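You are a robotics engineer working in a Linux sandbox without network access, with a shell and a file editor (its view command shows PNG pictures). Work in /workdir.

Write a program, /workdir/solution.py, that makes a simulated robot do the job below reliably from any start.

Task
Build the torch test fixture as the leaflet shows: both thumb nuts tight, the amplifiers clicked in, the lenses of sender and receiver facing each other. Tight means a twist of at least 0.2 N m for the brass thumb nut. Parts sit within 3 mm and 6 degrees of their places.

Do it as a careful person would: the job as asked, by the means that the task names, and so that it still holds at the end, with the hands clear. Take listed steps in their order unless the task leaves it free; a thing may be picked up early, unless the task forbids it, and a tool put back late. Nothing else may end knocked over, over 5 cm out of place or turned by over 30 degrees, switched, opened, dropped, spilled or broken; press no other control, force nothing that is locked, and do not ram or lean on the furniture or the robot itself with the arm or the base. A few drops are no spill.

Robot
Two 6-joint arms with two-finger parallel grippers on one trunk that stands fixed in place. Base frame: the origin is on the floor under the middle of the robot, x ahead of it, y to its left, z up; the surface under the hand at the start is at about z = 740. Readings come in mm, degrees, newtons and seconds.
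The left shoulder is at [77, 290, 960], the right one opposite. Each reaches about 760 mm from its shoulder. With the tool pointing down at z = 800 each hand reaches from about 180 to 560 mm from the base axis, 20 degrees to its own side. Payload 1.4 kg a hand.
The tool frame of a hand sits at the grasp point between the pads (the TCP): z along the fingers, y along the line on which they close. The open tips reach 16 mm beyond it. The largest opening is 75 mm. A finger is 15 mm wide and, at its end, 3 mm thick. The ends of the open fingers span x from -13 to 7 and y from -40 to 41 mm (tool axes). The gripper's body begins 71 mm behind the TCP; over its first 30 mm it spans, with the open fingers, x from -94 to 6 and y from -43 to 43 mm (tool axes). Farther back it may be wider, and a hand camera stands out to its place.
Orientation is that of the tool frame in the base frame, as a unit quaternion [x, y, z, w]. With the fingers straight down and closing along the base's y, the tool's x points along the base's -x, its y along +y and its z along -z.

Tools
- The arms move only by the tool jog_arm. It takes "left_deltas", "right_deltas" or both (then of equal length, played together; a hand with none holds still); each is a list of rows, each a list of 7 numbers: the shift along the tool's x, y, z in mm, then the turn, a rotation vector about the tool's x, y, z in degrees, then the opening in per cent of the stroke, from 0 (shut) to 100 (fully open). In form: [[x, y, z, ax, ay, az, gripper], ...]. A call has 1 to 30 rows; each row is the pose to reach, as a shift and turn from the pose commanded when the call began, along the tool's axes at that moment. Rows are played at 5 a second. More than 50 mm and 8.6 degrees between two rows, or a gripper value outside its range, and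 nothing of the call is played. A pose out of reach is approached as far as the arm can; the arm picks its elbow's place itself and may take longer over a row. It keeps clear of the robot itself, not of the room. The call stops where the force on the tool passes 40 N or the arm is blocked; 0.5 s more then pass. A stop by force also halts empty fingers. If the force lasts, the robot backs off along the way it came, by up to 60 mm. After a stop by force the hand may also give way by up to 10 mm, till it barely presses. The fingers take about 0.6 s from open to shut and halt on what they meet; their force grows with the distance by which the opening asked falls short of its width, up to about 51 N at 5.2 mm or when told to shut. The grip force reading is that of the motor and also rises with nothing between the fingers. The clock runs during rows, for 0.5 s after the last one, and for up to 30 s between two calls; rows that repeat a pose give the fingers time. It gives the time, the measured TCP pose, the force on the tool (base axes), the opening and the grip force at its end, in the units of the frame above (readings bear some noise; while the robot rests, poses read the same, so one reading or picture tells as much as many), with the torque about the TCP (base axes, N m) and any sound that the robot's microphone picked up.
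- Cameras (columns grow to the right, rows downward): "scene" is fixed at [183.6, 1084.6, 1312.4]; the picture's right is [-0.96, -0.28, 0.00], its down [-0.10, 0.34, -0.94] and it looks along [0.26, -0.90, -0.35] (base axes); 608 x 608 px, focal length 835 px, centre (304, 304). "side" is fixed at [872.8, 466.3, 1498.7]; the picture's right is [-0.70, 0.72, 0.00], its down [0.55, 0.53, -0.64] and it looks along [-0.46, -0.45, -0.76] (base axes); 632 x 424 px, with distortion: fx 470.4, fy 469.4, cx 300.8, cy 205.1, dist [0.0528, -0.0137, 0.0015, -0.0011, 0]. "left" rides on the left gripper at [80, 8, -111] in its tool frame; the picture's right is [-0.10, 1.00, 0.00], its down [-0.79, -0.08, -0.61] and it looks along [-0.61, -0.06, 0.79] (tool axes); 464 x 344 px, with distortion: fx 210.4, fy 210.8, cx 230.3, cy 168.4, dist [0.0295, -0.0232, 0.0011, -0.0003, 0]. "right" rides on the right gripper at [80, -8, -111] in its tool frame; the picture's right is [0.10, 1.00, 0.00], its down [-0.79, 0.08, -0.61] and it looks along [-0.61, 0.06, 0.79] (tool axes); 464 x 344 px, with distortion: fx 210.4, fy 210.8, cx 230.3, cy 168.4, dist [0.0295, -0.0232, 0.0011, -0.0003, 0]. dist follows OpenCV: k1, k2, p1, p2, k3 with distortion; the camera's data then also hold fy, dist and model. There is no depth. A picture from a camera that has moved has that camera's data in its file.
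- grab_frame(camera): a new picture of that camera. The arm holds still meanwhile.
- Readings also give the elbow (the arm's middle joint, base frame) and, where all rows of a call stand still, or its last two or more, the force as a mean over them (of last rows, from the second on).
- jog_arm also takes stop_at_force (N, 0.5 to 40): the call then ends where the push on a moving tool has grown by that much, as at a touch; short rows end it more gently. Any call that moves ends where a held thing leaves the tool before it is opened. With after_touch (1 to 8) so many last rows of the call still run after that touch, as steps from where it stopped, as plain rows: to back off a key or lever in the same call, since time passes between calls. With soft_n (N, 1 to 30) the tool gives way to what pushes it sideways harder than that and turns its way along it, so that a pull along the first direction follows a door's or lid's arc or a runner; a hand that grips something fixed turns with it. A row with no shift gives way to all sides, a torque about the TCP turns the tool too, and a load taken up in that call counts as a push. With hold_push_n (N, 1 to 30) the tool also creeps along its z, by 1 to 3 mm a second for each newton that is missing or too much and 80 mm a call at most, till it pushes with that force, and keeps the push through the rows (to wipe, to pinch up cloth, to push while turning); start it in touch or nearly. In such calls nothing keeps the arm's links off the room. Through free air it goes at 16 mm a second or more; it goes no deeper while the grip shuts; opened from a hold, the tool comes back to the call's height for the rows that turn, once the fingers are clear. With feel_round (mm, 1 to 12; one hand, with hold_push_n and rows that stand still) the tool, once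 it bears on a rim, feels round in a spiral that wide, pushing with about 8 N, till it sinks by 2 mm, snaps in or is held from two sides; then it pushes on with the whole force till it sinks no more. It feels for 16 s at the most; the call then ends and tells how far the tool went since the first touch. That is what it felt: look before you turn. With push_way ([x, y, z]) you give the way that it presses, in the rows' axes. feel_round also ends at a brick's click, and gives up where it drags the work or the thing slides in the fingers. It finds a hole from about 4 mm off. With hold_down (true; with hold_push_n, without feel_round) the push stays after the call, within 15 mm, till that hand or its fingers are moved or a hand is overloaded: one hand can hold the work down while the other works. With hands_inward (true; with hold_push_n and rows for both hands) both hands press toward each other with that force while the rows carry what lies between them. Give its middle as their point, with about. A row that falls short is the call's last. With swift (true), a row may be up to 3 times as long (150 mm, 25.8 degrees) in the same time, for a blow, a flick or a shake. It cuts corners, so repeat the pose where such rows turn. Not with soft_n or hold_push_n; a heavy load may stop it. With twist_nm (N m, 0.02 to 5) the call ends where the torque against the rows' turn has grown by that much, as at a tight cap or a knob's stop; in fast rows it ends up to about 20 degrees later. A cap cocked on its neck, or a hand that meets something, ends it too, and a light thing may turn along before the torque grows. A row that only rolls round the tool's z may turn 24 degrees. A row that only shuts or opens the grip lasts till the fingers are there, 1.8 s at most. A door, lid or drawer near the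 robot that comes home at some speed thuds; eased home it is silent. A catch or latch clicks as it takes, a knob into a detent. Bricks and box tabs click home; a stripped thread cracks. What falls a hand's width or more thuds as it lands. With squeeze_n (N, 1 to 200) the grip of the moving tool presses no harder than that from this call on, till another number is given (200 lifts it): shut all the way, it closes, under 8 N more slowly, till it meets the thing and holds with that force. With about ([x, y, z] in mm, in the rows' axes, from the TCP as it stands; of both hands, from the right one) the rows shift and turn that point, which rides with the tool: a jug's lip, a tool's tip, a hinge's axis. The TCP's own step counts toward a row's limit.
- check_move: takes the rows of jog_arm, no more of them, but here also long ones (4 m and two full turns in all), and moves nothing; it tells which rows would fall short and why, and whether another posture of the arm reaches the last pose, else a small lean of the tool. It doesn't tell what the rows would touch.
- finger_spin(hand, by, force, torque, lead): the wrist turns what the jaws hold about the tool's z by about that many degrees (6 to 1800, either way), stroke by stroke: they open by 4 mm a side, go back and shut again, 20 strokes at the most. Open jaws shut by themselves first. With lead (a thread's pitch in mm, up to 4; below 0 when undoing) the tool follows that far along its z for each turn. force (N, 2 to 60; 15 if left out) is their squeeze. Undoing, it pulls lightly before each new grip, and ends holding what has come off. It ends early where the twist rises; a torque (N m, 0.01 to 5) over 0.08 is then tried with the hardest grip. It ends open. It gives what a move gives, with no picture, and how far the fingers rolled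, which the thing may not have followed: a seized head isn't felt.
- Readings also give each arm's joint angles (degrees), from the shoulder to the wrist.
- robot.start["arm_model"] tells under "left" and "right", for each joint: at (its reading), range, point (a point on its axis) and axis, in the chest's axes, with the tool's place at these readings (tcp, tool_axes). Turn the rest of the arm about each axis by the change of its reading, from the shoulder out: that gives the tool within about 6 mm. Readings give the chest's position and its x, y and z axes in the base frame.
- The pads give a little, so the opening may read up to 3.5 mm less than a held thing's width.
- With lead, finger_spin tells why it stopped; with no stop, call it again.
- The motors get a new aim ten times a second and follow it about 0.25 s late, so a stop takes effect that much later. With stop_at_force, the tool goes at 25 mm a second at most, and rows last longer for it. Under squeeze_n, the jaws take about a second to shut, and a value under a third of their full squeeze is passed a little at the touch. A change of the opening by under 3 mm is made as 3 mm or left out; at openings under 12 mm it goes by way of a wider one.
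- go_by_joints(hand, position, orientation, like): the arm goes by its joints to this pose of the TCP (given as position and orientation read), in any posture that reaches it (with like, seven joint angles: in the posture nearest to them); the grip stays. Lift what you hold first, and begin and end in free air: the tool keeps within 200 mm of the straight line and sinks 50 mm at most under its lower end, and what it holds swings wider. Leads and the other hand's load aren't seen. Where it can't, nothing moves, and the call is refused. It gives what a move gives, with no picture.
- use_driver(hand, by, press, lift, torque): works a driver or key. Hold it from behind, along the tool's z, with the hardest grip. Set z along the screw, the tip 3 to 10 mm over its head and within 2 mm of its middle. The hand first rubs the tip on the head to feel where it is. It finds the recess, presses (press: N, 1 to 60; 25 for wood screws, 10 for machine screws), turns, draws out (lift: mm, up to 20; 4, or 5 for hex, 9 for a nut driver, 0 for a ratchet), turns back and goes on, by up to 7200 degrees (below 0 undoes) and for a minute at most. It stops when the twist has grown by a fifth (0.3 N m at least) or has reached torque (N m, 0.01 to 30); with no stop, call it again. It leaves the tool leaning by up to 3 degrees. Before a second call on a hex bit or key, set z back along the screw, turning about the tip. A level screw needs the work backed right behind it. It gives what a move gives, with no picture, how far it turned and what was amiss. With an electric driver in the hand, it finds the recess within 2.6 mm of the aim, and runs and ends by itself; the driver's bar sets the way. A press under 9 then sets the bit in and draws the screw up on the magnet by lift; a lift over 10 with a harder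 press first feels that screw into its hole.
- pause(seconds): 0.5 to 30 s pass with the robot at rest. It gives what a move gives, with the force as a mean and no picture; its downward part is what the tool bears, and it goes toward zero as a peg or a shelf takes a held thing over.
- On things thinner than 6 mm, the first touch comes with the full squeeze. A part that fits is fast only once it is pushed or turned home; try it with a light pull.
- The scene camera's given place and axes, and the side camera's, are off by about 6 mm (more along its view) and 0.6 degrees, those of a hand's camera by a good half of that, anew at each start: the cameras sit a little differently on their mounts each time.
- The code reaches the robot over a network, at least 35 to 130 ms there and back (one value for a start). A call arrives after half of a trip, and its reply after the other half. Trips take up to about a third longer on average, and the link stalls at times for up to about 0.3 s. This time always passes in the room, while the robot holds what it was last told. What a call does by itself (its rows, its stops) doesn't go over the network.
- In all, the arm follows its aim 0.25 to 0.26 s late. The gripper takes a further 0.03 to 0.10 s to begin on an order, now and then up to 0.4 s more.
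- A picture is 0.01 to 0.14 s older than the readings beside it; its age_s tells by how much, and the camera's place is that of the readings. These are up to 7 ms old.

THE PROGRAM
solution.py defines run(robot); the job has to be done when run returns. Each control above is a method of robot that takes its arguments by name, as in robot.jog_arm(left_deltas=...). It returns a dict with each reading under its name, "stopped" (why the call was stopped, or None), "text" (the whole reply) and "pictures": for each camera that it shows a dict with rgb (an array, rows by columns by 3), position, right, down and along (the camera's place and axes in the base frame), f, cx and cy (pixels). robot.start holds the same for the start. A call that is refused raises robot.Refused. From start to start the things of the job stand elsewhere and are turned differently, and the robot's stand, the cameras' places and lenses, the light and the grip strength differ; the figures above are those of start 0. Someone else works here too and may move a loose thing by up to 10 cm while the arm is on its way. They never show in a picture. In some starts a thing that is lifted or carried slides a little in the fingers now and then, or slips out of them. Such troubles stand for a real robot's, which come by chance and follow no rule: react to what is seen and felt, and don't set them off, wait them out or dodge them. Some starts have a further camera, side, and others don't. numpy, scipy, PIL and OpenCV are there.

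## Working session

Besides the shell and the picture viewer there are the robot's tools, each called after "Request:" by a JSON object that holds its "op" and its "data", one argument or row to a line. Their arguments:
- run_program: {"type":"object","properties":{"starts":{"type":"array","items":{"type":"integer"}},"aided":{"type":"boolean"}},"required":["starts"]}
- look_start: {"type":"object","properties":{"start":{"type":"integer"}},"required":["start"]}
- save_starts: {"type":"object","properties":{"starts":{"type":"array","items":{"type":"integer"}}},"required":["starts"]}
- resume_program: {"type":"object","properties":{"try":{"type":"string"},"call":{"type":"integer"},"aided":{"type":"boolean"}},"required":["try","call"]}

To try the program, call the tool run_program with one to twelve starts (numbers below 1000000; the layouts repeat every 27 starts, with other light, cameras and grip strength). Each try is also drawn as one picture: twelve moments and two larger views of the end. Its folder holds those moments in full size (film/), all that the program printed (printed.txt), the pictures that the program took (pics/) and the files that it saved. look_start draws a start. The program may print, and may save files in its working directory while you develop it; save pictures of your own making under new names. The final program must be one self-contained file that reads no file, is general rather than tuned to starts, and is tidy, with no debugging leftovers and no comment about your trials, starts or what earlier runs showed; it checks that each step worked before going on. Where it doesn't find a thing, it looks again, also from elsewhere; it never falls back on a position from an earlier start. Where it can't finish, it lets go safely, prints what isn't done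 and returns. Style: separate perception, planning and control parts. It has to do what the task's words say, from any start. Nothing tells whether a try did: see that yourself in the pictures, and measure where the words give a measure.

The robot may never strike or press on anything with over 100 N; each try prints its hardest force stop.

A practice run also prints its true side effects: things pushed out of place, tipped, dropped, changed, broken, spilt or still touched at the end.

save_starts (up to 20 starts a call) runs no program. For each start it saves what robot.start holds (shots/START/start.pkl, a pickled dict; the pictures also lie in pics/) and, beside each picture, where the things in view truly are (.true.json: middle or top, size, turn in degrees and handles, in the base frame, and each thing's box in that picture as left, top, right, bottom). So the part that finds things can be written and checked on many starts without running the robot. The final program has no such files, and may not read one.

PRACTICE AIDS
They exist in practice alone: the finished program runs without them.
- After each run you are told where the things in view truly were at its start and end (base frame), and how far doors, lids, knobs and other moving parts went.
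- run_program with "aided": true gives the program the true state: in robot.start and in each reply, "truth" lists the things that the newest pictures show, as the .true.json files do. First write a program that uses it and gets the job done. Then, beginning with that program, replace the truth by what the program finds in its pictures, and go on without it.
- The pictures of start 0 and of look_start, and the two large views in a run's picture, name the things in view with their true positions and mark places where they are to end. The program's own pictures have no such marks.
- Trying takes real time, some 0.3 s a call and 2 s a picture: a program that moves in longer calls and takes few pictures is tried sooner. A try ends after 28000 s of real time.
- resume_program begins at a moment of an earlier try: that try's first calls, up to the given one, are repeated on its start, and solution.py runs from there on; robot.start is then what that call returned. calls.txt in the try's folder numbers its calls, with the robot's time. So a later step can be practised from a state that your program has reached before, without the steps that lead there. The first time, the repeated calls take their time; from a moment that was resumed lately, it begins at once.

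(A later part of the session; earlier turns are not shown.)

```bash
cd /workdir && cat src/0_head.py src/a_geometry.py src/b_things.py
```

```text
"""Builds the torch test fixture with two arms."""
import copy
import functools
import itertools
from dataclasses import dataclass, field, replace

import cv2
import numpy as np
from scipy.spatial.transform import Rotation

# ----------------------------------------------------------------------------
# Geometry: poses, solids and rays (mm and degrees)
# ----------------------------------------------------------------------------
EX, EY, EZ = np.eye(3)


def unit(v):
    v = np.asarray(v, float)
    return v / np.maximum(np.linalg.norm(v, axis=-1, keepdims=True), 1e-12)


def turn(vector):
    """Rotation matrices of rotation vectors."""
    return Rotation.from_rotvec(np.array(vector, float), degrees=True).as_matrix()


def turn_vector(rotation):
    return Rotation.from_matrix(rotation).as_rotvec(degrees=True)


def about(axis, angle):
    """Rotation matrices about a coordinate axis (0, 1 or 2)."""
    angle = np.radians(angle)
    i, j = (axis + 1) % 3, (axis + 2) % 3
    r = np.zeros(np.shape(angle) + (3, 3))
    r[..., axis, axis] = 1
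    r[..., i, i] = r[..., j, j] = np.cos(angle)
    r[..., j, i] = np.sin(angle)
    r[..., i, j] = -np.sin(angle)
    return r


def pose(position=(0, 0, 0), rotation=np.eye(3)):
    position, rotation = np.asarray(position, float), np.asarray(rotation, float)
    t = np.zeros(np.broadcast_shapes(position.shape[:-1], rotation.shape[:-2]) + (4, 4))
    t[..., :3, :3], t[..., :3, 3], t[..., 3, 3] = rotation, position, 1
    return t


def inverse(t):
    back = np.swapaxes(t[..., :3, :3], -1, -2)
    return pose(-(back @ t[..., :3, 3:])[..., 0], back)


def apply(t, points):
    return np.asarray(points, float) @ np.swapaxes(t[..., :3, :3], -1, -2) + (
        t[:3, 3] if t.ndim == 2 else t[..., None, :3, 3])


def shifted(t, shift):
    out = np.array(t)
    out[..., :3, 3] += shift
    return out


def nudged(t, twist):
    """A pose shifted by twist[:3] and turned about its own origin by twist[3:], in outer axes."""
    twist = np.asarray(twist, float)
    return pose(t[..., :3, 3] + twist[..., :3], turn(twist[..., 3:]) @ t[..., :3, :3])


def twist_between(a, b):
    rotation = b[..., :3, :3] @ np.swapaxes(a[..., :3, :3], -1, -2)
    return np.concatenate([b[..., :3, 3] - a[..., :3, 3], turn_vector(rotation)], -1)


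def carry_over(offset):
    """Takes a twist about one point to the same twist about a point that lies offset from it."""
    matrix = np.eye(6)
    matrix[:3, 3:] = np.radians(np.cross(np.eye(3), offset)).T
    return matrix


def doubt_of(shift, rotation, axes=np.eye(3)):
    """The covariance of a twist, from its deviations along and about the given axes."""
    both = np.kron(np.eye(2), axes) * np.r_[np.ones(3) * shift, np.ones(3) * rotation]
    return both @ both.T


def angle_between(a, b):
    return np.degrees(np.arccos(np.clip(np.sum(unit(a) * unit(b), -1), -1, 1)))


def swing(a, b):
    """The smallest rotation that takes direction a to direction b."""
    axis = np.cross(a, b)
    if np.linalg.norm(axis) < 1e-9:
        axis = np.cross(a, EX if abs(a[0]) < 0.9 else EY)
    return turn(unit(axis) * angle_between(a, b))


class Shape:
    """A union of boxes and cylinders, each of one material."""

    FIELDS = ("round", "axes", "centre", "half", "material")

    def __init__(self, *arrays):
        self.round, self.axes, self.centre, self.half, self.material = arrays

    def __len__(self):
        return len(self.round)

    def __add__(self, other):
        return Shape(*(np.concatenate([getattr(self, f), getattr(other, f)]) for f in self.FIELDS))

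    def __getitem__(self, which):
        return Shape(*(getattr(self, f)[which] for f in self.FIELDS))

    def at(self, t):
        return Shape(self.round, t[:3, :3] @ self.axes, apply(t, self.centre), self.half, self.material)

    def grown(self, margin):
        return Shape(self.round, self.axes, self.centre, self.half + margin, self.material)

    def cast(self, origin, rays):
        """Distance to, and index of, the first solid on each unit ray (inf and -1 for none)."""
        offset = self.centre - origin
        miss = np.sum(offset ** 2, 1) - (rays @ offset.T) ** 2
        ray, solid = np.nonzero(miss < np.sum(self.half ** 2, 1))
        o = -np.einsum("mi,mij->mj", offset, self.axes)[solid]
        d = np.einsum("ni,nij->nj", rays[ray], self.axes[solid])
        d[np.abs(d) < 1e-9] = 1e-9
        half = self.half[solid]
        near, far = (-np.sign(d) * half - o) / d, (np.sign(d) * half - o) / d
        a = d[:, 0] ** 2 + d[:, 1] ** 2
        b = (o[:, 0] * d[:, 0] + o[:, 1] * d[:, 1]) / a
        square = b ** 2 - (o[:, 0] ** 2 + o[:, 1] ** 2 - half[:, 0] ** 2) / a
        root, curved = np.sqrt(np.abs(square)), self.round[solid]
        enter = np.where(curved, np.maximum(-b - root, near[:, 2]), near.max(1))
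        leave = np.where(curved, np.minimum(-b + root, far[:, 2]), far.min(1))
        hits = np.flatnonzero((enter < leave) & (enter > 0) & (~curved | (square > 0)))
        hits = hits[np.argsort(-enter[hits])]
        depth, index = np.full(len(rays), np.inf), np.full(len(rays), -1)
        depth[ray[hits]], index[ray[hits]] = enter[hits], solid[hits]
        return depth, index

    def distance(self, points, limit=60.0):
        """Signed distance from each point to the shape, up to a limit."""
        flat = np.ascontiguousarray(points.reshape(-1, 3).T, np.float32)
        best = np.full(flat.shape[1], limit, np.float32)
        reach = np.einsum("nij,nj->ni", np.abs(self.axes), self.half) + limit
        low, high = np.float32(self.centre - reach), np.float32(self.centre + reach)
        for i in np.flatnonzero(np.all((low < flat.max(1, initial=-1e9)) & (high > flat.min(1, initial=1e9)), 1)):
            near = np.flatnonzero(np.all((flat > low[i, :, None]) & (flat < high[i, :, None]), 0))
            out = np.abs(self.axes[i].T @ (flat[:, near] - self.centre[i, :, None]))
            if self.round[i]:
                out[0], out[1] = np.sqrt(out[0] ** 2 + out[1] ** 2), -1e3
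            out -= self.half[i, :, None]
            gap = np.sqrt(np.sum(np.maximum(out, 0) ** 2, 0)) + np.minimum(out.max(0), 0)
            best[near] = np.minimum(best[near], gap)
        return best.reshape(points.shape[:-1])

    def lowest(self):
        upward = np.abs(self.axes[:, 2]) * self.half
        drop = np.where(self.round, np.hypot(upward[:, 0], upward[:, 1]) + upward[:, 2], upward.sum(1))
        return np.min(self.centre[:, 2] - drop)

    def skin(self, rings=3):
        """Points on rings round each solid."""
        angle = np.radians(np.arange(0, 360, 45))
        circle = np.c_[np.cos(angle), np.sin(angle)]
        points = []
        for curved, axes, centre, half in zip(self.round, self.axes, self.centre, self.half):
            grid = np.array(list(itertools.product(*(np.linspace(-1, 1, 3 + int(h / 16) // 2 * 2) for h in half[:2]))))
            ring = circle if curved else grid[np.abs(grid).max(1) == 1]
            local = [np.c_[ring, np.full(len(ring), z)] for z in np.linspace(-1, 1, rings)]
            points.append(np.concatenate(local) * half @ axes.T + centre)
        return np.concatenate(points)

    def outline(self, eye, spacing, creases=False):
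        """Points, tangents and solid indices along all that could be an edge when seen from eye.

        The spacing is an angle in radians; creases are the edges between two faces that both show."""
        points, tangents, owners = [], [], []
        for i, (curved, axes, centre, half) in enumerate(zip(self.round, self.axes, self.centre, self.half)):
            local_eye = (eye - centre) @ axes
            step = spacing * max(np.linalg.norm(local_eye), 100.0)
            p, t = (rim_lines if curved else box_lines)(half, local_eye, step, np.logical_or if creases else np.logical_xor)
            points.append(p @ axes.T + centre)
            tangents.append(t @ axes.T)
            owners.append(np.full(len(p), i))
        return np.concatenate(points), np.concatenate(tangents), np.concatenate(owners)


def spread(half_length, step):
    count = int(2 * half_length / step + 0.4)
    return (np.arange(count) - (count - 1) / 2) * (2 * half_length / (count + 0.6))


def box_lines(half, eye, step, is_edge):
    points, tangents = [np.zeros((0, 3))], [np.zeros((0, 3))]
    for axis in range(3):
        i, j = (axis + 1) % 3, (axis + 2) % 3
        along = spread(half[axis], step)
        for a, b in ((1, 1), (1, -1), (-1, 1), (-1, -1)):
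            if is_edge(a * eye[i] > half[i], b * eye[j] > half[j]):
                p = np.empty((len(along), 3))
                p[:, axis], p[:, i], p[:, j] = along, a * half[i], b * half[j]
                points.append(p)
                tangents.append(np.tile(np.eye(3)[axis], (len(p), 1)))
    return np.concatenate(points), np.concatenate(tangents)


def rim_lines(half, eye, step, is_edge):
    radius, height = half[0], half[2]
    angle = np.linspace(0, 2 * np.pi, max(int(2 * np.pi * radius / step), 6), endpoint=False)
    out = np.c_[np.cos(angle), np.sin(angle), 0 * angle]
    facing = out @ eye > radius
    points, tangents = [], []
    for end in (1, -1):
        rim = out[is_edge(facing, end * eye[2] > height)]
        points.append(rim * radius + EZ * end * height)
        tangents.append(np.c_[-rim[:, 1], rim[:, 0], rim[:, 2]])
    away = np.hypot(eye[0], eye[1])
    for side in (1, -1) if away > radius * 1.05 else ():
        a = np.arctan2(eye[1], eye[0]) + side * np.arccos(radius / away)
        along = spread(height, step)
        points.append(np.outer(along, EZ) + [radius * np.cos(a), radius * np.sin(a), 0])
        tangents.append(np.tile(EZ, (len(along), 1)))
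    return np.concatenate(points), np.concatenate(tangents)


def solid(curved, centre, half, material, axes=np.eye(3)):
    return Shape(np.array([curved]), np.array([axes], float), np.array([centre], float),
                 np.array([half], float), np.array([MATERIAL[material]]))


def box(x, y, length, width, low, high, material):
    return solid(False, (x, y, (low + high) / 2), (length / 2, width / 2, (high - low) / 2), material)


def cylinder(x, y, diameter, low, high, material):
    return solid(True, (x, y, (low + high) / 2), (diameter / 2, diameter / 2, (high - low) / 2), material)


def frame(x, y, length, width, wall, low, high, material):
    """Four walls round an opening of the given length and width."""
    return union([box(x + s * (length + wall) / 2, y, wall, width + 2 * wall, low, high, material) for s in (1, -1)]
                 + [box(x, y + s * (width + wall) / 2, length + 2 * wall, wall, low, high, material) for s in (1, -1)])


def union(shapes):
    return functools.reduce(Shape.__add__, shapes)
# ----------------------------------------------------------------------------
# The things of the job, in the fixture's frame: origin under the middle of the base, x away from the robot
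# ----------------------------------------------------------------------------
COLOURS = dict(room=(0, 0, 0), table=(190, 190, 165), mat=(105, 105, 110), cradle=(105, 105, 110),
               base=(155, 160, 160), black=(45, 45, 45), plate=(60, 60, 60), hole=(20, 20, 20), steel=(170, 170, 170),
               red=(180, 55, 45), brass=(150, 115, 30), orange=(215, 115, 45), green=(60, 135, 70),
               yellow=(200, 200, 85), blue=(45, 70, 125), white=(215, 215, 210), glass=(165, 170, 180),
               bore=(100, 100, 100), paper=(215, 215, 205), cloth=(0, 0, 0))
MATERIAL = {name: i for i, name in enumerate(COLOURS)}
VIVID = ("red", "brass", "orange", "green", "yellow", "blue")


def expected_step(inner, outer):
    """The colour step at an edge between two materials: weights for a signed step, or one for a step of any sign."""
    step = np.subtract(COLOURS[inner], COLOURS[outer], dtype=float)
    if inner == outer or {inner, outer} & {"cloth"}:
        return np.zeros(4)
    if inner == "bore":
        return np.array([-0.58, -0.58, -0.58, 0])
    if inner in VIVID or outer in VIVID:
        return np.r_[unit(step - step.mean()) * 1.2, 0]
    if inner == "glass":
        return np.r_[[-1.2, -0.6, 1.8] if outer == "table" else [0.5, 0.5, 0.5], 0]
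    if {inner, outer} & {"steel", "white"}:
        return np.array([0, 0, 0, 0.58])
    return np.r_[unit(step) * 0.58 * (np.linalg.norm(step) > 20 and outer != "room"), 0]


CONTRAST = np.array([[expected_step(inner, outer) for outer in COLOURS] for inner in COLOURS])
TABLE_TOP, MAT_TOP, BASE_TOP = 740.0, 748.0, 762.0
SOCKETS = ((-32.8, -100.3), (33.3, -100.3))
SLOTS = ((-41.8, 15.0), (-41.8, 85.0))
SHORT_STUDS, LONG_STUDS = ((-1.0, -35.0), (33.0, 115.0)), ((-1.0, 115.0), (33.0, -35.0))
SOCKET_TOP, SLOT_TOP, SHORT_STUD_TOP, LONG_STUD_TOP = 776.1, 768.0, 793.0, 805.0
TABLE = box(150, 105, 800, 1590, 700, TABLE_TOP, "table")
WALL = box(0, -740, 1600, 100, 700, 1600, "room")
LEAFLET_WIDTH, LEAFLET_HEIGHT, LEAFLET_LEAN = 420.0, 300.0, 31.0
MAT = box(-60, 0, 279.8, 579.8, TABLE_TOP, MAT_TOP, "mat")
CRADLES = union([box(39, y, 25, 25, MAT_TOP, 755, "cradle") for y in (-253, -199)]
                + [box(-150, y, 74, 10, MAT_TOP, 760, "cradle") for y in (-55, 55)])
BASE = union(
    [box(0, 0, 111.9, 269.9, MAT_TOP, BASE_TOP - 0.1, "cradle"), box(0, 0, 112, 270, BASE_TOP - 0.1, BASE_TOP, "base")]
    + [frame(x, y, 19, 19, 4, BASE_TOP, SOCKET_TOP, "black") for x, y in SOCKETS]
    + [frame(x, y, 15, 41, 3, BASE_TOP, SLOT_TOP, "black") for x, y in SLOTS])
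STUDS = union([cylinder(x, y, 6, BASE_TOP, SHORT_STUD_TOP, "steel") for x, y in SHORT_STUDS]
              + [cylinder(x, y, 6, BASE_TOP, LONG_STUD_TOP, "steel") for x, y in LONG_STUDS])
PLATE_ON_CRADLES = pose((-150, 0, 764))

PAD_CENTRE = np.array([-1.0, 0.0, 7.0])
PAD_DEPTHS, LAST_RESORT = {2.0: 0.0, 7.0: 0.04, 10.0: 0.12, 12.5: 0.3}, 1.0


def pinches(axes, width, centres, penalty=0.0, angles=range(0, 360, 5), depths=PAD_DEPTHS):
    """Rows of (tool pose, width, penalty) for closing along an axis of a part, with the fingers from all sides."""
    rows = []
    for axis, (centre, off_centre), angle, depth in itertools.product(axes, centres.items(), angles, depths):
        down = -EZ if abs(axis[2]) < 0.5 else EX
        rotation = np.c_[np.cross(axis, down), axis, down] @ about(1, angle)
        rows.append((pose(centre - rotation @ (-1, 0, depth), rotation), width, penalty + off_centre + depths[depth]))
    return rows


def heights(*levels):
    """Points on a part's axis to pinch at, the first being the best."""
    return {(0, 0, z): 0.06 * i for i, z in enumerate(levels)}


def turns(count, end_for_end=False):
    """The poses that leave a part looking the same."""
    spun = pose(rotation=about(2, np.arange(count) * 360 / count))
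    return np.concatenate([spun, spun @ pose(rotation=about(1, 180))]) if end_for_end else spun


class Kind:
    """A sort of part, about its middle and with z up as built in.

    Symmetries are the turns that change nothing, look-alikes those that change little, downs the ways it can rest."""

    def __init__(self, name, colour, weight, shape, symmetries, look_alikes, downs, grasps):
        self.name, self.colour, self.weight, self.shape = name, colour, weight, shape
        self.symmetries, self.is_round = symmetries, len(symmetries) >= 24
        self.look_alikes = look_alikes[np.trace(look_alikes, axis1=1, axis2=2) < 3.9]
        self.rests = [swing(np.array(down, float), -EZ) for down in downs]
        self.grasps, self.widths, self.penalties = map(np.array, zip(*grasps))
        self.bottom, self.skin = shape.lowest(), shape.skin()
        self.radius = np.linalg.norm(self.skin, axis=1).max()
        self.patch = shape.centre[shape.material == MATERIAL[colour]][0]

    def offset(self, a, b):
        """The shift from one pose to another, and the turn in degrees that symmetry leaves between them."""
        if self.is_round:
            angle = angle_between(a[:3, 2], (b @ self.symmetries)[:, :3, 2])
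        else:
            angle = np.linalg.norm(twist_between(a, b @ self.symmetries)[:, 3:], axis=1)
        return b[:3, 3] - a[:3, 3], angle.min()


def sensor(name, colour):
    lens = solid(True, (15.3, 0, 6.3), (5, 5, 3), "black", about(1, 90))
    return Kind(name, colour, 0.15, box(0, 0, 24.6, 24.6, -13, 13, colour) + lens + box(0, 0, 19, 19, -13.02, -12, "bore"),
                turns(1), pose(rotation=Rotation.create_group("O").as_matrix()), (-EZ, EZ, -EX, EY, -EY),
                pinches((EY, -EY), 24.6, heights(2)) + pinches((EZ, -EZ), 26, heights(0), 0.2)
                + pinches((EX, -EX), 30.6, {(3, 0, 6): 0}, 0.4))


def end_to_end(length):
    """Pinches along a round or square part's axis, which serve to fetch it out of a tight corner."""
    return pinches((EZ, -EZ), length, heights(0), LAST_RESORT, range(0, 90, 5))


BUFFER = Kind("buffer", "red", 0.05, cylinder(0, 0, 16, -10, 10, "red") + cylinder(0, 0, 7, -10.02, 10.02, "hole"),
              turns(24, True), turns(1), (-EZ, EX), pinches([EY], 16, heights(2, 5, -1)) + end_to_end(20))
PLATE = Kind("nest plate", "plate", 1.3, union(
    [box(0, 0, 56, 176, -4, 4, "plate"), cylinder(0, 28, 34.6, 3, 4.02, "hole"), cylinder(0, -28, 28.6, 3, 4.02, "hole")]
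    + [cylinder(x, y, 7.1, 3, 4.02, "hole") for x in (-17, 17) for y in (-75, 75)]), turns(1), turns(2), [-EZ],
    pinches((EX, -EX), 56, {(0, y, 0): abs(y) / 100 for y in (0, 15, -15, 30, -30)}, 0, range(-45, 46, 5),
            {4.0: 0, 8.0: 0.05})
    + pinches((EY, -EY), 24.4, {(0, -1.5, 0): 0}, LAST_RESORT, range(-40, 41, 5), {9.0: 0}))
NUT = Kind("brass thumb nut", "brass", 0.55, cylinder(0, 0, 26, -3, 9, "brass") + cylinder(0, 0, 16, -9, -3, "brass")
           + cylinder(0, 0, 6, -9.02, 9.02, "hole"), turns(24), turns(1, True), (-EZ, EZ, EX),
           pinches([EY], 26, heights(3.5)) + end_to_end(18))
AMPLIFIER = Kind("fibre amplifier", "yellow", 0.2, box(0, 0, 14, 40, -13.5, 13.5, "yellow"), turns(2), turns(1, True),
                 (-EZ, EZ, EX), pinches([EY], 40, heights(4, 0)) + pinches([EX], 14, heights(5), 0.1)
                 + pinches((EZ, -EZ), 27, heights(0), LAST_RESORT))
NEST = Kind("head nest", "blue", 0.3, cylinder(0, 0, 50, -3, 14, "blue") + cylinder(0, 0, 27.5, -14, -3, "blue"),
            turns(24), turns(1, True), (-EZ, EZ, EX), pinches([EY], 50, heights(6)))
HOLDER = Kind("barrel holder", "white", 0.5, cylinder(0, 0, 42, -24, 36, "white")
              + cylinder(0, 0, 33.4, -36, -24, "white") + cylinder(0, 0, 34, -24, 36.02, "bore"),
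              turns(24), turns(1, True), (-EZ, EZ, EX), pinches([EY], 42, heights(8, 22, -6)))
GAUGE = Kind("setting gauge", "green", 1.8, cylinder(0, 0, 32.8, -46, 24, "steel") + cylinder(0, 0, 22.4, 24, 46, "green"),
             turns(24), turns(1), (-EZ, EX),
             pinches([EY], 22.4, heights(37), 0.1, range(-65, 66, 5), {7.0: 0, 10.0: 0.1})
             + pinches([EY], 32.8, heights(-5, 12)))
POST = Kind("acrylic post", "glass", 0.25, box(0, 0, 17.8, 17.8, -33, 33, "glass"), turns(4, True), turns(1), (-EZ, EX),
            pinches([EY], 17.8, heights(10, 22, 0)) + end_to_end(66))
SENDER, RECEIVER = sensor("beam sender", "orange"), sensor("beam receiver", "green")
STOCK = {PLATE: 1, NEST: 1, SENDER: 1, AMPLIFIER: 2, NUT: 2, BUFFER: 4, GAUGE: 1, RECEIVER: 1, HOLDER: 1, POST: 2}


@dataclass(eq=False)
class Seat:
    """A place of the leaflet: travel is the way from first touch to home, host the seat of the part it rests in."""
    kind: Kind
    centre: tuple
    travel: float
    host: object = None
    yaw: float = 0.0
    steepest: float = 60.0

    @property
    def pose(self):
        return pose(self.centre, about(2, self.yaw))


def leaflet_steps():
    buffers = [Seat(BUFFER, (x, y, 772), top - BASE_TOP) for top, studs in
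               ((SHORT_STUD_TOP, SHORT_STUDS), (LONG_STUD_TOP, LONG_STUDS)) for x, y in studs]
    plate = Seat(PLATE, (16, 40, 786), 23)
    holder = Seat(HOLDER, (16, 68, 814), 12, plate)
    posts = [Seat(POST, (x, y, 795), 14) for x, y in SOCKETS]
    return (buffers + [plate] + [Seat(NUT, (x, y, 799), 15) for x, y in LONG_STUDS]
            + [Seat(AMPLIFIER, (x, y, 775.5), 6, steepest=38) for x, y in SLOTS]
            + [Seat(NEST, (16, 12, 792.5), 11.5, plate), holder, Seat(GAUGE, (16, 68, 836), 60, holder)] + posts[::-1]
            + [Seat(RECEIVER, (*SOCKETS[1], 828), 13, posts[1], 180), Seat(SENDER, (*SOCKETS[0], 828), 13, posts[0])])
```

```bash
cd /workdir && cat src/c_arm.py src/d_vision.py
```

```text
# ----------------------------------------------------------------------------
# The arm: six joints (yaw, shoulder, elbow, pitch, sway, roll), the same way round for both hands
# ----------------------------------------------------------------------------
HANDS = {"left": 1, "right": -1}
UPPER_ARM, FOREARM, ELBOW_BEND, WRIST_LINK = 264.0, 252.24, 13.76, 74.0
WRIST_TO_TCP = np.array([44.0, 0.0, 166.3])
JOINT_LOW = np.array([-100.0, -60, 24, -84, -84, -114])
JOINT_HIGH = np.array([100.0, 112, 168, 85, 84, 114])
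STIFFNESS = np.radians([80.0, 80, 80, 10, 10, 10])
ALL_JOINTS, LIGHT_JOINTS = np.ones(6, bool), np.arange(6) != 2
SHOULDER, WRIST_JOINTS = np.arange(6) == 1, np.arange(6) > 2
DOWN = np.diag([-1.0, 1, -1])


def foot(hand):
    return np.array([60.0, 300.0 * HANDS[hand], 960.0])


def chain(q):
    """A point on each joint's axis, the axes, and the tool's pose, seen from the arm's foot."""
    q = np.asarray(q, float)
    yaw = about(2, q[..., 0])
    shoulder = yaw[..., 0] * 20
    elbow = shoulder + (yaw @ about(1, q[..., 1]))[..., 2] * UPPER_ARM
    pitch_point = elbow + (yaw @ about(1, q[..., 1] + q[..., 2] - ELBOW_BEND))[..., 2] * FOREARM
    pitched = yaw @ about(1, q[..., 1] + q[..., 2] + q[..., 3])
    wrist = pitch_point + pitched[..., 2] * WRIST_LINK
    tool = pitched @ about(0, q[..., 4]) @ about(2, q[..., 5])
    points = np.stack([0 * wrist, shoulder, elbow, pitch_point, wrist, wrist], -2)
    axes = np.stack([yaw[..., 2], yaw[..., 1], yaw[..., 1], yaw[..., 1], pitched[..., 0], tool[..., 2]], -2)
    return points, axes, pose(wrist + tool @ WRIST_TO_TCP, tool)


def tool_at(q):
    return chain(q)[2]


def joints_for(tool):
    """The posture for each tool pose; a pose that is too far gives a straight elbow."""
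    wrist = tool[..., :3, 3] - tool[..., :3, :3] @ WRIST_TO_TCP
    yaw = np.degrees(np.arctan2(wrist[..., 1], wrist[..., 0]))
    m = about(2, -yaw) @ tool[..., :3, :3]
    pitch = np.arctan2(m[..., 0, 2], m[..., 2, 2]) % (2 * np.pi)
    out = np.hypot(wrist[..., 0], wrist[..., 1]) - 20 - WRIST_LINK * np.sin(pitch)
    up = wrist[..., 2] - WRIST_LINK * np.cos(pitch)
    bend = np.arccos(np.clip((out ** 2 + up ** 2 - UPPER_ARM ** 2 - FOREARM ** 2) / (2 * UPPER_ARM * FOREARM), -1, 1))
    shoulder = np.degrees(np.arctan2(out, up) - np.arctan2(FOREARM * np.sin(bend), UPPER_ARM + FOREARM * np.cos(bend)))
    elbow = np.degrees(bend) + ELBOW_BEND
    return np.stack([yaw, shoulder, elbow, np.degrees(pitch) - shoulder - elbow,
                     np.degrees(np.arcsin(np.clip(-m[..., 1, 2], -1, 1))),
                     np.degrees(np.arctan2(m[..., 1, 0], m[..., 1, 1]))], -1)


def joint_room(q):
    """Degrees left to the nearest joint limit."""
    return np.minimum(q - JOINT_LOW, JOINT_HIGH - q).min(-1)


def jacobian(q, point=None):
    """Shift of a point on the tool (mm) and turn of the tool (degrees) for a degree of each joint."""
    points, axes, tool = chain(q)
    point = tool[:3, 3] if point is None else point
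    return np.c_[np.radians(np.cross(axes, point - points)), axes].T


def weight_torque(q):
    """The torque of the arm's own weight on each joint, roughly (N m)."""
    points, axes, tool = chain(q)
    centres = np.concatenate([(points[..., :4, :] + points[..., 1:5, :]) / 2,
                              apply(tool, np.array([(0, 0, 20), (3, 0, 70)]) - WRIST_TO_TCP)], -2)
    carried = np.triu(np.tile([0, 1.47, 0.98, 0.47, 0.4, 0.6], (6, 1)))
    levers = carried @ centres - carried.sum(1)[:, None] * points
    return np.sum(np.cross(levers, -0.00981 * EZ) * axes, -1)


def read_joints(hand, reply):
    """The posture from all readings of a reply together, finer than the joint readings alone."""
    angles, side = reply[hand + "_joint angles"], -HANDS[hand]
    q = np.array([side * angles[0], angles[1], angles[3], angles[4], side * (angles[5] - 90), side * angles[6]])
    points, _, tool = chain(q)
    read = pose(reply[hand + "_position"] - foot(hand), Rotation.from_quat(reply[hand + "_orientation"]).as_matrix())
    elbow = jacobian(q, points[2])[:3] * [1, 1, 0, 0, 0, 0]
    rows = np.r_[np.eye(6) / 0.04, jacobian(q) / np.repeat([0.12, 0.06], 3)[:, None], elbow / 0.3]
    errors = np.r_[np.zeros(6), twist_between(tool, read) / np.repeat([0.12, 0.06], 3),
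                   (reply[hand + "_elbow"] - foot(hand) - points[2]) / 0.3]
    return q + np.linalg.lstsq(rows, errors, rcond=None)[0]


def finger_balls():
    """Balls (x, y, z, radius) that fill a finger whose pad lies in y = 0."""
    levels, backs, thicknesses = np.array(
        [(-58, -65, 30), (-45, -42, 24), (-30, -26, 15), (-15, -17, 9), (0, -12, 5), (16, -8, 3)]).T
    balls = []
    for z in (14.7, 11, 7, 2, -4, -11, -20, -31, -44, -58):
        radius = np.interp(z, levels, thicknesses) / 2
        balls += [(x, radius, z, radius) for x in np.linspace(np.interp(z, levels, backs) + radius, 6.3 - radius, 4)]
    return np.array(balls)


FINGER = finger_balls()
PALM = np.array([(x, y, -73, 6) for x in (-88, 0) for y in (-38, -19, 0, 19, 38)]
                + [(x, y, -85, 17) for x in (-77, -44, -11) for y in (-27, 27)]
                + [(-44, 0, -112, 42), (-44, 0, -160, 42)], float)
CAMERA_ARM = np.array([(80, 8, -111, 18), (54, 6, -120, 9), (32, 4, -124, 9), (12, 2, -128, 9)], float)
RADII = np.r_[FINGER, FINGER, PALM, CAMERA_ARM][:, 3]
FINGERS = np.arange(len(RADII)) < 2 * len(FINGER)
PIECES = np.repeat(range(4), [len(FINGER), len(FINGER), len(PALM), len(CAMERA_ARM)])


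def gripper_balls(hand, opening):
    """The centres, in the tool's frame, of the balls that stand for the gripper at each opening."""
    centres = np.r_[FINGER, FINGER * (1, -1, 1, 1), PALM, CAMERA_ARM * (1, HANDS[hand], 1, 1)][:, :3]
    return centres + np.multiply.outer(np.asarray(opening) / 2, np.outer(np.array([1, -1, 0, 0])[PIECES], EY))


def drag(q):
    """The degrees by which each joint trails its aim through friction."""
    return np.array([0.35, 0.35, 0.5, 0.7, 0.85, 0.82]) + np.abs(weight_torque(q)) * (0, 0.11, 0.08, 0.5, 0, 0)


class Calibration:
    """Where a hand truly is in the fixture's frame, learnt from the places at which its camera was seen to stand."""

    OFFSET, FLEX, PLAY, STAND, MOUNT = (slice(6 * i, 6 * i + 6) for i in range(5))
    SPREAD = np.r_[[2.2] * 6, 1e-3, 0.08, 0.12, 0.4, 0.4, 1e-3, 0.15, 0.04, 0.04, 0.04, 0.1, 0.1,
                   15, 15, 5, 0.3, 0.3, 1.0, 2.5, 2.5, 2.5, 0.3, 0.3, 0.3]
    WANDER = np.array([0.12, 0.07, 0.07, 0.12, 0.12, 0.12])

    def __init__(self, stand, mount):
        self.first_stand, self.first_mount = stand, mount
        self.camera_in_tool = mount
        self.values, self.covariance = np.zeros(30), np.diag(self.SPREAD ** 2)
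        self.records, self.drift, self.anchor = [], np.zeros(6), np.zeros(6)

    @property
    def stand(self):
        return nudged(self.first_stand, self.values[self.STAND])

    @property
    def mount(self):
        return nudged(self.first_mount, self.values[self.MOUNT])

    def bend(self, torque, heading):
        return self.values[self.OFFSET] + self.values[self.FLEX] * torque + self.values[self.PLAY] * heading

    def modelled_camera(self, q, torque, heading):
        return self.stand @ tool_at(q + self.bend(torque, heading)) @ self.mount

    def camera(self, q, heading):
        nearness = np.exp(-np.sum((q - self.anchor) ** 2, -1, keepdims=True) / 25 ** 2)
        return nudged(self.modelled_camera(q, weight_torque(q), heading), self.drift * nearness)

    def tool(self, q, heading):
        return self.camera(q, heading) @ inverse(self.camera_in_tool)

    def jacobian(self, q, point):
        """The twist about a point of the fixture's frame for a degree of each joint."""
        stand = self.stand
        return np.kron(np.eye(2), stand[:3, :3]) @ jacobian(q + self.values[self.OFFSET], apply(inverse(stand), point))

    def rough_joints(self, tools):
        return joints_for(inverse(self.stand) @ tools) - self.bend(np.array([0, 8, 5, 0.5, 0, 0]), 0)

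    def joints(self, tool, heading):
        q = self.rough_joints(tool)
        for _ in range(3):
            q = q + self.rough_joints(tool) - self.rough_joints(self.tool(q, heading))
        return q

    def sensitivity(self, q, heading):
        """How the camera's pose changes with each value, and the doubt that no value explains."""
        camera = self.camera(q, heading)
        joints = self.jacobian(q, camera[:3, 3])
        slopes = np.c_[joints, joints * weight_torque(q), joints * heading,
                       carry_over(camera[:3, 3] - self.stand[:3, 3]),
                       np.kron(np.eye(2), (camera @ inverse(self.mount))[:3, :3])]
        return slopes, joints * self.WANDER ** 2 @ joints.T + doubt_of(0.3, 0.05)

    def doubt(self, q, heading):
        slopes, floor = self.sensitivity(q, heading)
        return slopes @ self.covariance @ slopes.T + floor

    def learn(self, q, heading, fit):
        slopes, floor = self.sensitivity(q, heading)
        weight = np.linalg.solve(np.eye(6) + fit.information @ floor, fit.information)
        self.records.append((q, weight_torque(q), heading, fit.pose, weight, slopes))
        postures, torques, headings, seen, weights, slopes = map(np.array, zip(*self.records))
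        for _ in range(4):
            errors = twist_between(self.modelled_camera(postures, torques, headings), seen)
            misfit = np.einsum("ni,nij,nj->n", errors, weights, errors)
            trusted = weights / (1 + misfit / max(15.0, 3 * np.median(misfit)))[:, None, None]
            weighted = np.einsum("nij,nik->njk", slopes, trusted)
            self.covariance = np.linalg.inv(np.einsum("njk,nkl->jl", weighted, slopes) + np.diag(self.SPREAD ** -2.0))
            self.values = self.values + self.covariance @ (
                np.einsum("njk,nk->j", weighted, errors) - self.values / self.SPREAD ** 2)
        self.drift, self.anchor = twist_between(self.modelled_camera(q, torques[-1], heading), fit.pose), q
# ----------------------------------------------------------------------------
# Perception: pictures and the edges of known solids in them
# ----------------------------------------------------------------------------
SWELL, CREASE_CONTRAST = 0.35, np.array([0, 0, 0, 0.58])


class View:
    """A picture with its lens and the camera's pose (x right, y down, z along)."""

    def __init__(self, picture, balance=np.ones(3)):
        self.raw = np.asarray(picture["rgb"])[..., :3]
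        self.height, self.width = self.raw.shape[:2]
        self.focal = np.array([picture["f"], picture.get("fy", picture["f"])], float)
        self.middle = np.array([picture["cx"], picture["cy"]], float)
        self.lens = np.array(picture.get("dist", np.zeros(5)), float)
        self.given = pose(picture["position"], Rotation.from_matrix(
            np.stack([picture["right"], picture["down"], picture["along"]], 1)).as_matrix())
        self.pose, self.doubt, self.located = self.given, doubt_of(0.01, 0.01), False
        self.camera, self.posture = None, None
        self.free = np.ones((self.height, self.width), np.uint8)
        self.set_balance(balance)

    def set_balance(self, balance):
        self.balance = balance
        balanced = self.raw.astype(np.float32) * balance.astype(np.float32)
        self.image = cv2.GaussianBlur(balanced, (0, 0), 0.5)
        self.light = cv2.GaussianBlur((balanced / 128) ** 2.2, (0, 0), 0.5)

    def taken_as_exact(self):
        exact = copy.copy(self)
        exact.doubt = doubt_of(0.005, 0.002)
        return exact

    @property
    def eye(self):
        return self.pose[:3, 3]

    def depth(self, points):
        return (points - self.eye) @ self.pose[:3, 2]

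    def project(self, points):
        local = (np.asarray(points, float) - self.eye) @ self.pose[:3, :3]
        depth = np.maximum(local[..., 2], 1e-3)
        x, y = np.clip(local[..., 0] / depth, -9, 9), np.clip(local[..., 1] / depth, -9, 9)
        k1, k2, p1, p2, k3 = self.lens
        r2 = np.minimum(x * x + y * y, 2.2)
        radial = 1 + r2 * (k1 + r2 * (k2 + r2 * k3))
        bent = np.stack([x * radial + 2 * p1 * x * y + p2 * (r2 + 2 * x * x),
                         y * radial + 2 * p2 * x * y + p1 * (r2 + 2 * y * y)], -1)
        return bent * self.focal + self.middle

    def rays(self, pixels):
        matrix = np.array([[self.focal[0], 0, self.middle[0]], [0, self.focal[1], self.middle[1]], [0, 0, 1]])
        flat = cv2.undistortPoints(np.asarray(pixels, float).reshape(-1, 1, 2), matrix, self.lens)[:, 0]
        return unit(np.c_[flat, np.ones(len(flat))]) @ self.pose[:3, :3].T

    def on_level(self, pixels, height):
        rays = self.rays(pixels)
        return self.eye + rays * ((height - self.eye[2]) / np.minimum(rays[:, 2], -1e-3))[:, None]

    def shows(self, pixels, border=2):
        """Whether pixels lie in the picture and clear of the camera's own gripper."""
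        u, v = np.round(pixels[..., 0]).astype(int), np.round(pixels[..., 1]).astype(int)
        inside = (u >= border) & (v >= border) & (u < self.width - border) & (v < self.height - border)
        return inside & (self.free[np.clip(v, 0, self.height - 1), np.clip(u, 0, self.width - 1)] > 0)

    def sample(self, pixels, image=None):
        image = self.image if image is None else image
        flat = pixels.reshape(-1, 2).astype(np.float32)
        padded = np.zeros((len(flat) // 1024 + 1, 1024, 2), np.float32)
        padded.reshape(-1, 2)[:len(flat)] = flat
        values = cv2.remap(image, padded, None, cv2.INTER_LINEAR, borderMode=cv2.BORDER_REPLICATE)
        return values.reshape((-1,) + image.shape[2:])[:len(flat)].reshape(pixels.shape[:-1] + image.shape[2:])


@dataclass
class Edges:
    """Points on a shape's outline, with the colour step that each should show in the picture."""
    points: np.ndarray
    across: np.ndarray
    contrast: np.ndarray
    found: np.ndarray = None
    weight: np.ndarray = None

    def __len__(self):
        return len(self.points)

    def moved(self, t):
        return replace(self, points=apply(t, self.points), across=self.across @ t[:3, :3].T)


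def visible_edges(view, shape, others=None, spacing=3.0, creases=False):
    """The edges of shape that the view shows, given the other solids round it."""
    scene = shape if others is None else shape + others
    points, tangents, owner = shape.outline(view.eye, spacing / view.focal[0], creases)
    keep = view.shows(view.project(points)) & (view.depth(points) > 30)
    points, tangents, owner = points[keep], tangents[keep], owner[keep]
    rays, distance = unit(points - view.eye), np.linalg.norm(points - view.eye, axis=1)
    side = unit(np.cross(rays, tangents))
    step = side * 0.35 / view.focal[0]
    depth, index = scene.cast(view.eye, unit(np.r_[rays - step, rays + step]))
    depth, index = depth.reshape(2, -1), index.reshape(2, -1)
    slack = 1.0 + distance * 0.01
    own = (index == owner) & (np.abs(depth - distance) < 4 * slack)
    flip = own[1] & ~own[0]
    side[flip] *= -1
    beyond_index, beyond_depth = np.where(flip, index[0], index[1]), np.where(flip, depth[0], depth[1])
    inner = shape.material[owner]
    outer = np.where(beyond_index >= 0, scene.material[beyond_index], MATERIAL["room"])
    keep = (own[0] != own[1]) & (beyond_depth > distance - slack) & (CONTRAST[inner, outer].any(1))
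    contrast = np.where(keep[:, None], CONTRAST[inner, outer], CREASE_CONTRAST)
    keep |= creases & own[0] & own[1] & (shape.half[owner, 2] > 1)
    return Edges(points[keep], side[keep], contrast[keep])


def edge_normals(view, edges):
    """The edges' pixels, their outward normals there, and the pixel shift along these per mm in space."""
    pixels = view.project(edges.points)
    local = view.project(edges.points[:, None] + np.eye(3) * 0.1) - pixels[:, None]
    tangent = np.einsum("nij,ni->nj", local, np.cross(edges.across, unit(edges.points - view.eye)))
    normal = unit(tangent[:, ::-1] * [1, -1])
    normal *= np.sign(np.einsum("nij,ni,nj->n", local, edges.across, normal))[:, None]
    return pixels, normal, np.einsum("nij,nj->ni", local, normal) * 10


def edge_profiles(view, edges, pixels, normal, reach):
    """How strongly the expected colour step shows at each half pixel along the normals; 1 is a clear edge."""
    offsets = np.arange(-reach - 1, reach + 1.01, 0.5)
    line = pixels[:, None] + normal[:, None] * offsets[:, None]
    sideways = (normal[:, ::-1] * [1, -1])[:, None]
    colours = sum(view.sample(line + s * sideways, view.light) for s in (-1, 0, 1)) / 3
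    step = colours[:, :-3] - colours[:, 3:]
    slope = np.where(edges.contrast[:, 3:] > 0, np.linalg.norm(step, axis=2) * edges.contrast[:, 3:],
                     np.einsum("nkc,nc->nk", step, edges.contrast[:, :3]))
    level = colours.mean((1, 2))[:, None] + 0.1
    clear = view.shows(line, 0)
    return (offsets[:-3] + offsets[3:]) / 2, slope / level / 0.26 * (clear[:, :-3] & clear[:, 3:])


def peaks_of(slope):
    inner = slope[:, 1:-1]
    return inner * ((inner >= slope[:, :-2]) & (inner > slope[:, 2:]) & (np.minimum(slope[:, :-2], slope[:, 2:]) > 0))


def match_edges(view, edges, reach):
    """Look for each edge within reach pixels of where it should be."""
    pixels, normal, _ = edge_normals(view, edges)
    offsets, slope = edge_profiles(view, edges, pixels, normal, reach)
    strength = peaks_of(slope)
    best = np.argmax(np.sqrt(strength) * np.exp(-0.5 * (offsets[1:-1] / reach) ** 2), 1)
    rows = np.arange(len(edges))
    before, top, after = (slope[rows, best + k] for k in range(3))
    fine = 0.25 * (after - before) / np.maximum(2 * top - before - after, 1e-6)
    edges.found = pixels + normal * (offsets[best + 1] + np.clip(fine, -0.25, 0.25))[:, None]
    edges.weight = np.clip((strength[rows, best] - 0.15) / 0.85, 0, 1)
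    return edges


def edge_jacobian(edges, gradient, centre):
    return np.c_[gradient, np.radians(np.cross(edges.points - centre, gradient))]


def edge_equations(view, edges, centre, scale):
    """Normal equations for the twist (mm, degrees about centre) that takes the edges to where they were found.

    Blur and shadow make an outline look a little fat or thin all round, which is allowed for."""
    pixels, normal, gradient = edge_normals(view, edges)
    error = np.sum((edges.found - pixels) * normal, 1)
    weight = edges.weight / (1 + (error / scale) ** 2) ** 2
    columns = np.c_[edge_jacobian(edges, gradient, centre), error]
    swelling = weight @ columns
    products = columns.T * weight @ columns - np.outer(swelling, swelling) / (weight.sum() + (scale / SWELL) ** 2)
    return products[:6, :6] / scale ** 2, products[:6, 6] / scale ** 2, weight


@dataclass
class Fit:
    """A pose found in pictures, what the edges tell about it, and how many of those expected were seen."""
    pose: np.ndarray
    information: np.ndarray
    seen: float
    expected: int

    @property
    def share(self):
        return self.seen / (self.expected + 5)

    @property
    def merit(self):
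        return self.seen - 0.25 * self.expected


def align(views, shape, guess, doubt, others=None, reaches=(6, 4, 2.5, 1.5), start=None, spacing=3.0, creases=False):
    """Move a shape from its guessed pose until its edges lie on those in the views.

    Each view may be off by its own doubt, so each gets a slack of its own."""
    current, trust = guess if start is None else start, np.linalg.inv(doubt)
    slack = np.zeros((len(views), 6))
    levers = [carry_over(guess[:3, 3] - view.eye) for view in views]
    give = [lever @ view.doubt @ lever.T for lever, view in zip(levers, views)]
    for reach in reaches:
        places = [nudged(current, s) for s in slack]
        edges = [visible_edges(view, shape.at(place), others, spacing, creases) for view, place in zip(views, places)]
        matched = [match_edges(view, e, reach).moved(inverse(place)) for view, e, place in zip(views, edges, places)]
        for _ in range(2):
            terms, seen = [], 0.0
            for view, edges, s, g in zip(views, matched, slack, give):
                place = nudged(current, s)
                matrix, vector, weight = edge_equations(view, edges.moved(place), place[:3, 3], 0.45 + 0.33 * reach)
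                softened = np.linalg.inv(np.eye(6) + matrix @ g)
                terms.append((softened @ matrix, softened @ (vector + matrix @ s)))
                seen += weight.sum()
            information = sum(matrix for matrix, _ in terms)
            step = np.linalg.solve(information + trust,
                                   sum(vector for _, vector in terms) - trust @ twist_between(guess, current))
            slack = np.array([g @ (vector - matrix @ step) for g, (matrix, vector) in zip(give, terms)])
            current = nudged(current, step)
    return Fit(current, information, seen, sum(map(len, matched)))


def search(view, shape, guess, doubt, others, reach, keep=3):
    """A few promising poses to start from, for a shape that may lie up to reach pixels off."""
    edges = visible_edges(view, shape.at(guess), others, 7.0)
    if len(edges) < 10:
        return [guess]
    pixels, normal, gradient = edge_normals(view, edges)
    offsets, slope = edge_profiles(view, edges, pixels, normal, reach)
    strength = np.clip(peaks_of(slope), 0, 1).astype(np.float32)
    jacobian, root = edge_jacobian(edges, gradient, guess[:3, 3]), np.linalg.cholesky(doubt)
    random, rows = np.random.default_rng(0), np.arange(len(edges))
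    best = np.zeros((1, 6))
    for scatter, blur, count in ((1.2, 3.0, 3000), (0.3, 1.8, 1200), (0.12, 1.0, 1200)):
        smooth = cv2.GaussianBlur(strength, (0, 1), 2 * blur) * 5 * blur
        draws = best[np.arange(count) % len(best)] + scatter * random.normal(size=(count, 6))
        columns = np.round((draws @ root.T @ jacobian.T - offsets[1]) * 2).astype(int)
        inside = (columns >= 0) & (columns < smooth.shape[1])
        score = np.sum(np.minimum(smooth, 1)[rows, columns * inside] * inside, 1) - 0.5 * np.sum(draws ** 2, 1)
        best = draws[np.argsort(-score)[:24]]
    return [nudged(guess, root @ draw) for draw in best[::len(best) // keep]]


def locate_camera(view, landmarks, others, doubt):
    """Where the camera stands, from the landmarks in its picture; the fit's pose is the camera's."""
    origin = pose(view.eye)
    shape, exact = landmarks.at(inverse(origin)), view.taken_as_exact()
    blur = view.focal[0] * (np.sqrt(np.trace(doubt[:3, :3])) / 250 + np.radians(np.sqrt(np.trace(doubt[3:, 3:]))))
    starts = search(exact, shape, origin, doubt, others, min(int(2.2 * blur), 45)) if blur > 3.5 else [origin]
    fit = max((align([exact], shape, origin, doubt, others, (5, 3, 1.5), start, 4.0) for start in starts),
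              key=lambda f: f.seen)
    return replace(fit, pose=origin @ inverse(fit.pose) @ view.pose)


def silhouette(view, centres, radii, margin):
    """The pixels that the hull of some balls covers, grown by a margin in mm."""
    angle = np.radians(np.arange(0, 360, 45))
    ring = np.c_[np.cos(angle), np.sin(angle)] @ view.pose[:3, :2].T
    points = (centres[:, None] + ring * (radii + margin)[:, None, None]).reshape(-1, 3)
    pixels = view.project(points[view.depth(points) > 25])
    mask = np.zeros((view.height, view.width), np.uint8)
    if len(pixels) > 2:
        cv2.fillConvexPoly(mask, cv2.convexHull(np.round(pixels * 16).astype(np.int32)), 255, cv2.LINE_AA, 4)
    return mask


def mat_balance(view, scene):
    """The gains that make the mat a neutral grey in this camera, or None if too little of it shows."""
    pixels = np.mgrid[4:view.width:8, 4:view.height:8].reshape(2, -1).T.astype(float)
    index = scene.cast(view.eye, view.rays(pixels))[1]
    on_mat = pixels[(index >= 0) & (scene.material[index] == MATERIAL["mat"]) & view.shows(pixels)]
    return 110 / np.median(view.sample(on_mat, view.raw), 0) if len(on_mat) > 60 else None


TIP_BLUR = np.array([0.3, 0.0, 2.4])  # the thin, rounded tips look this much shorter than they are


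def find_mount(hand, views, mount, opening):
    """Where a hand's camera truly sits in the tool's frame, from the fingertips that all its pictures show."""
    view = copy.copy(views[0])
    view.pose = mount
    backdrop = np.percentile([v.raw.mean(2) for v in views], 70, axis=0).astype(np.float32)
    balls, slopes, shifts = gripper_balls(hand, opening), [], []
    for finger in (0, 1):
        tip = (PIECES == finger) & (balls[:, 2] > -25)
        apex = balls[tip][3]
        u, v = np.round(view.project(apex)).astype(int)
        template = 255 - silhouette(view, balls[tip], RADII[tip], 0.3)[v - 8:v + 20, u - 12:u + 12].astype(np.float32)
        match = cv2.matchTemplate(backdrop[v - 24:v + 36, u - 28:u + 28], template, cv2.TM_CCOEFF_NORMED)
        _, quality, _, best = cv2.minMaxLoc(cv2.resize(match, None, fx=8, fy=8, interpolation=cv2.INTER_CUBIC))
        if quality < 0.6:
            return None
        shifts.append((np.array(best) + 0.5) / 8 - 16.5)
        slopes.append((view.project(apex - np.eye(3)) - view.project(apex)).T)
    return shifted(mount, np.linalg.lstsq(np.concatenate(slopes), np.concatenate(shifts), rcond=None)[0] - TIP_BLUR)
```

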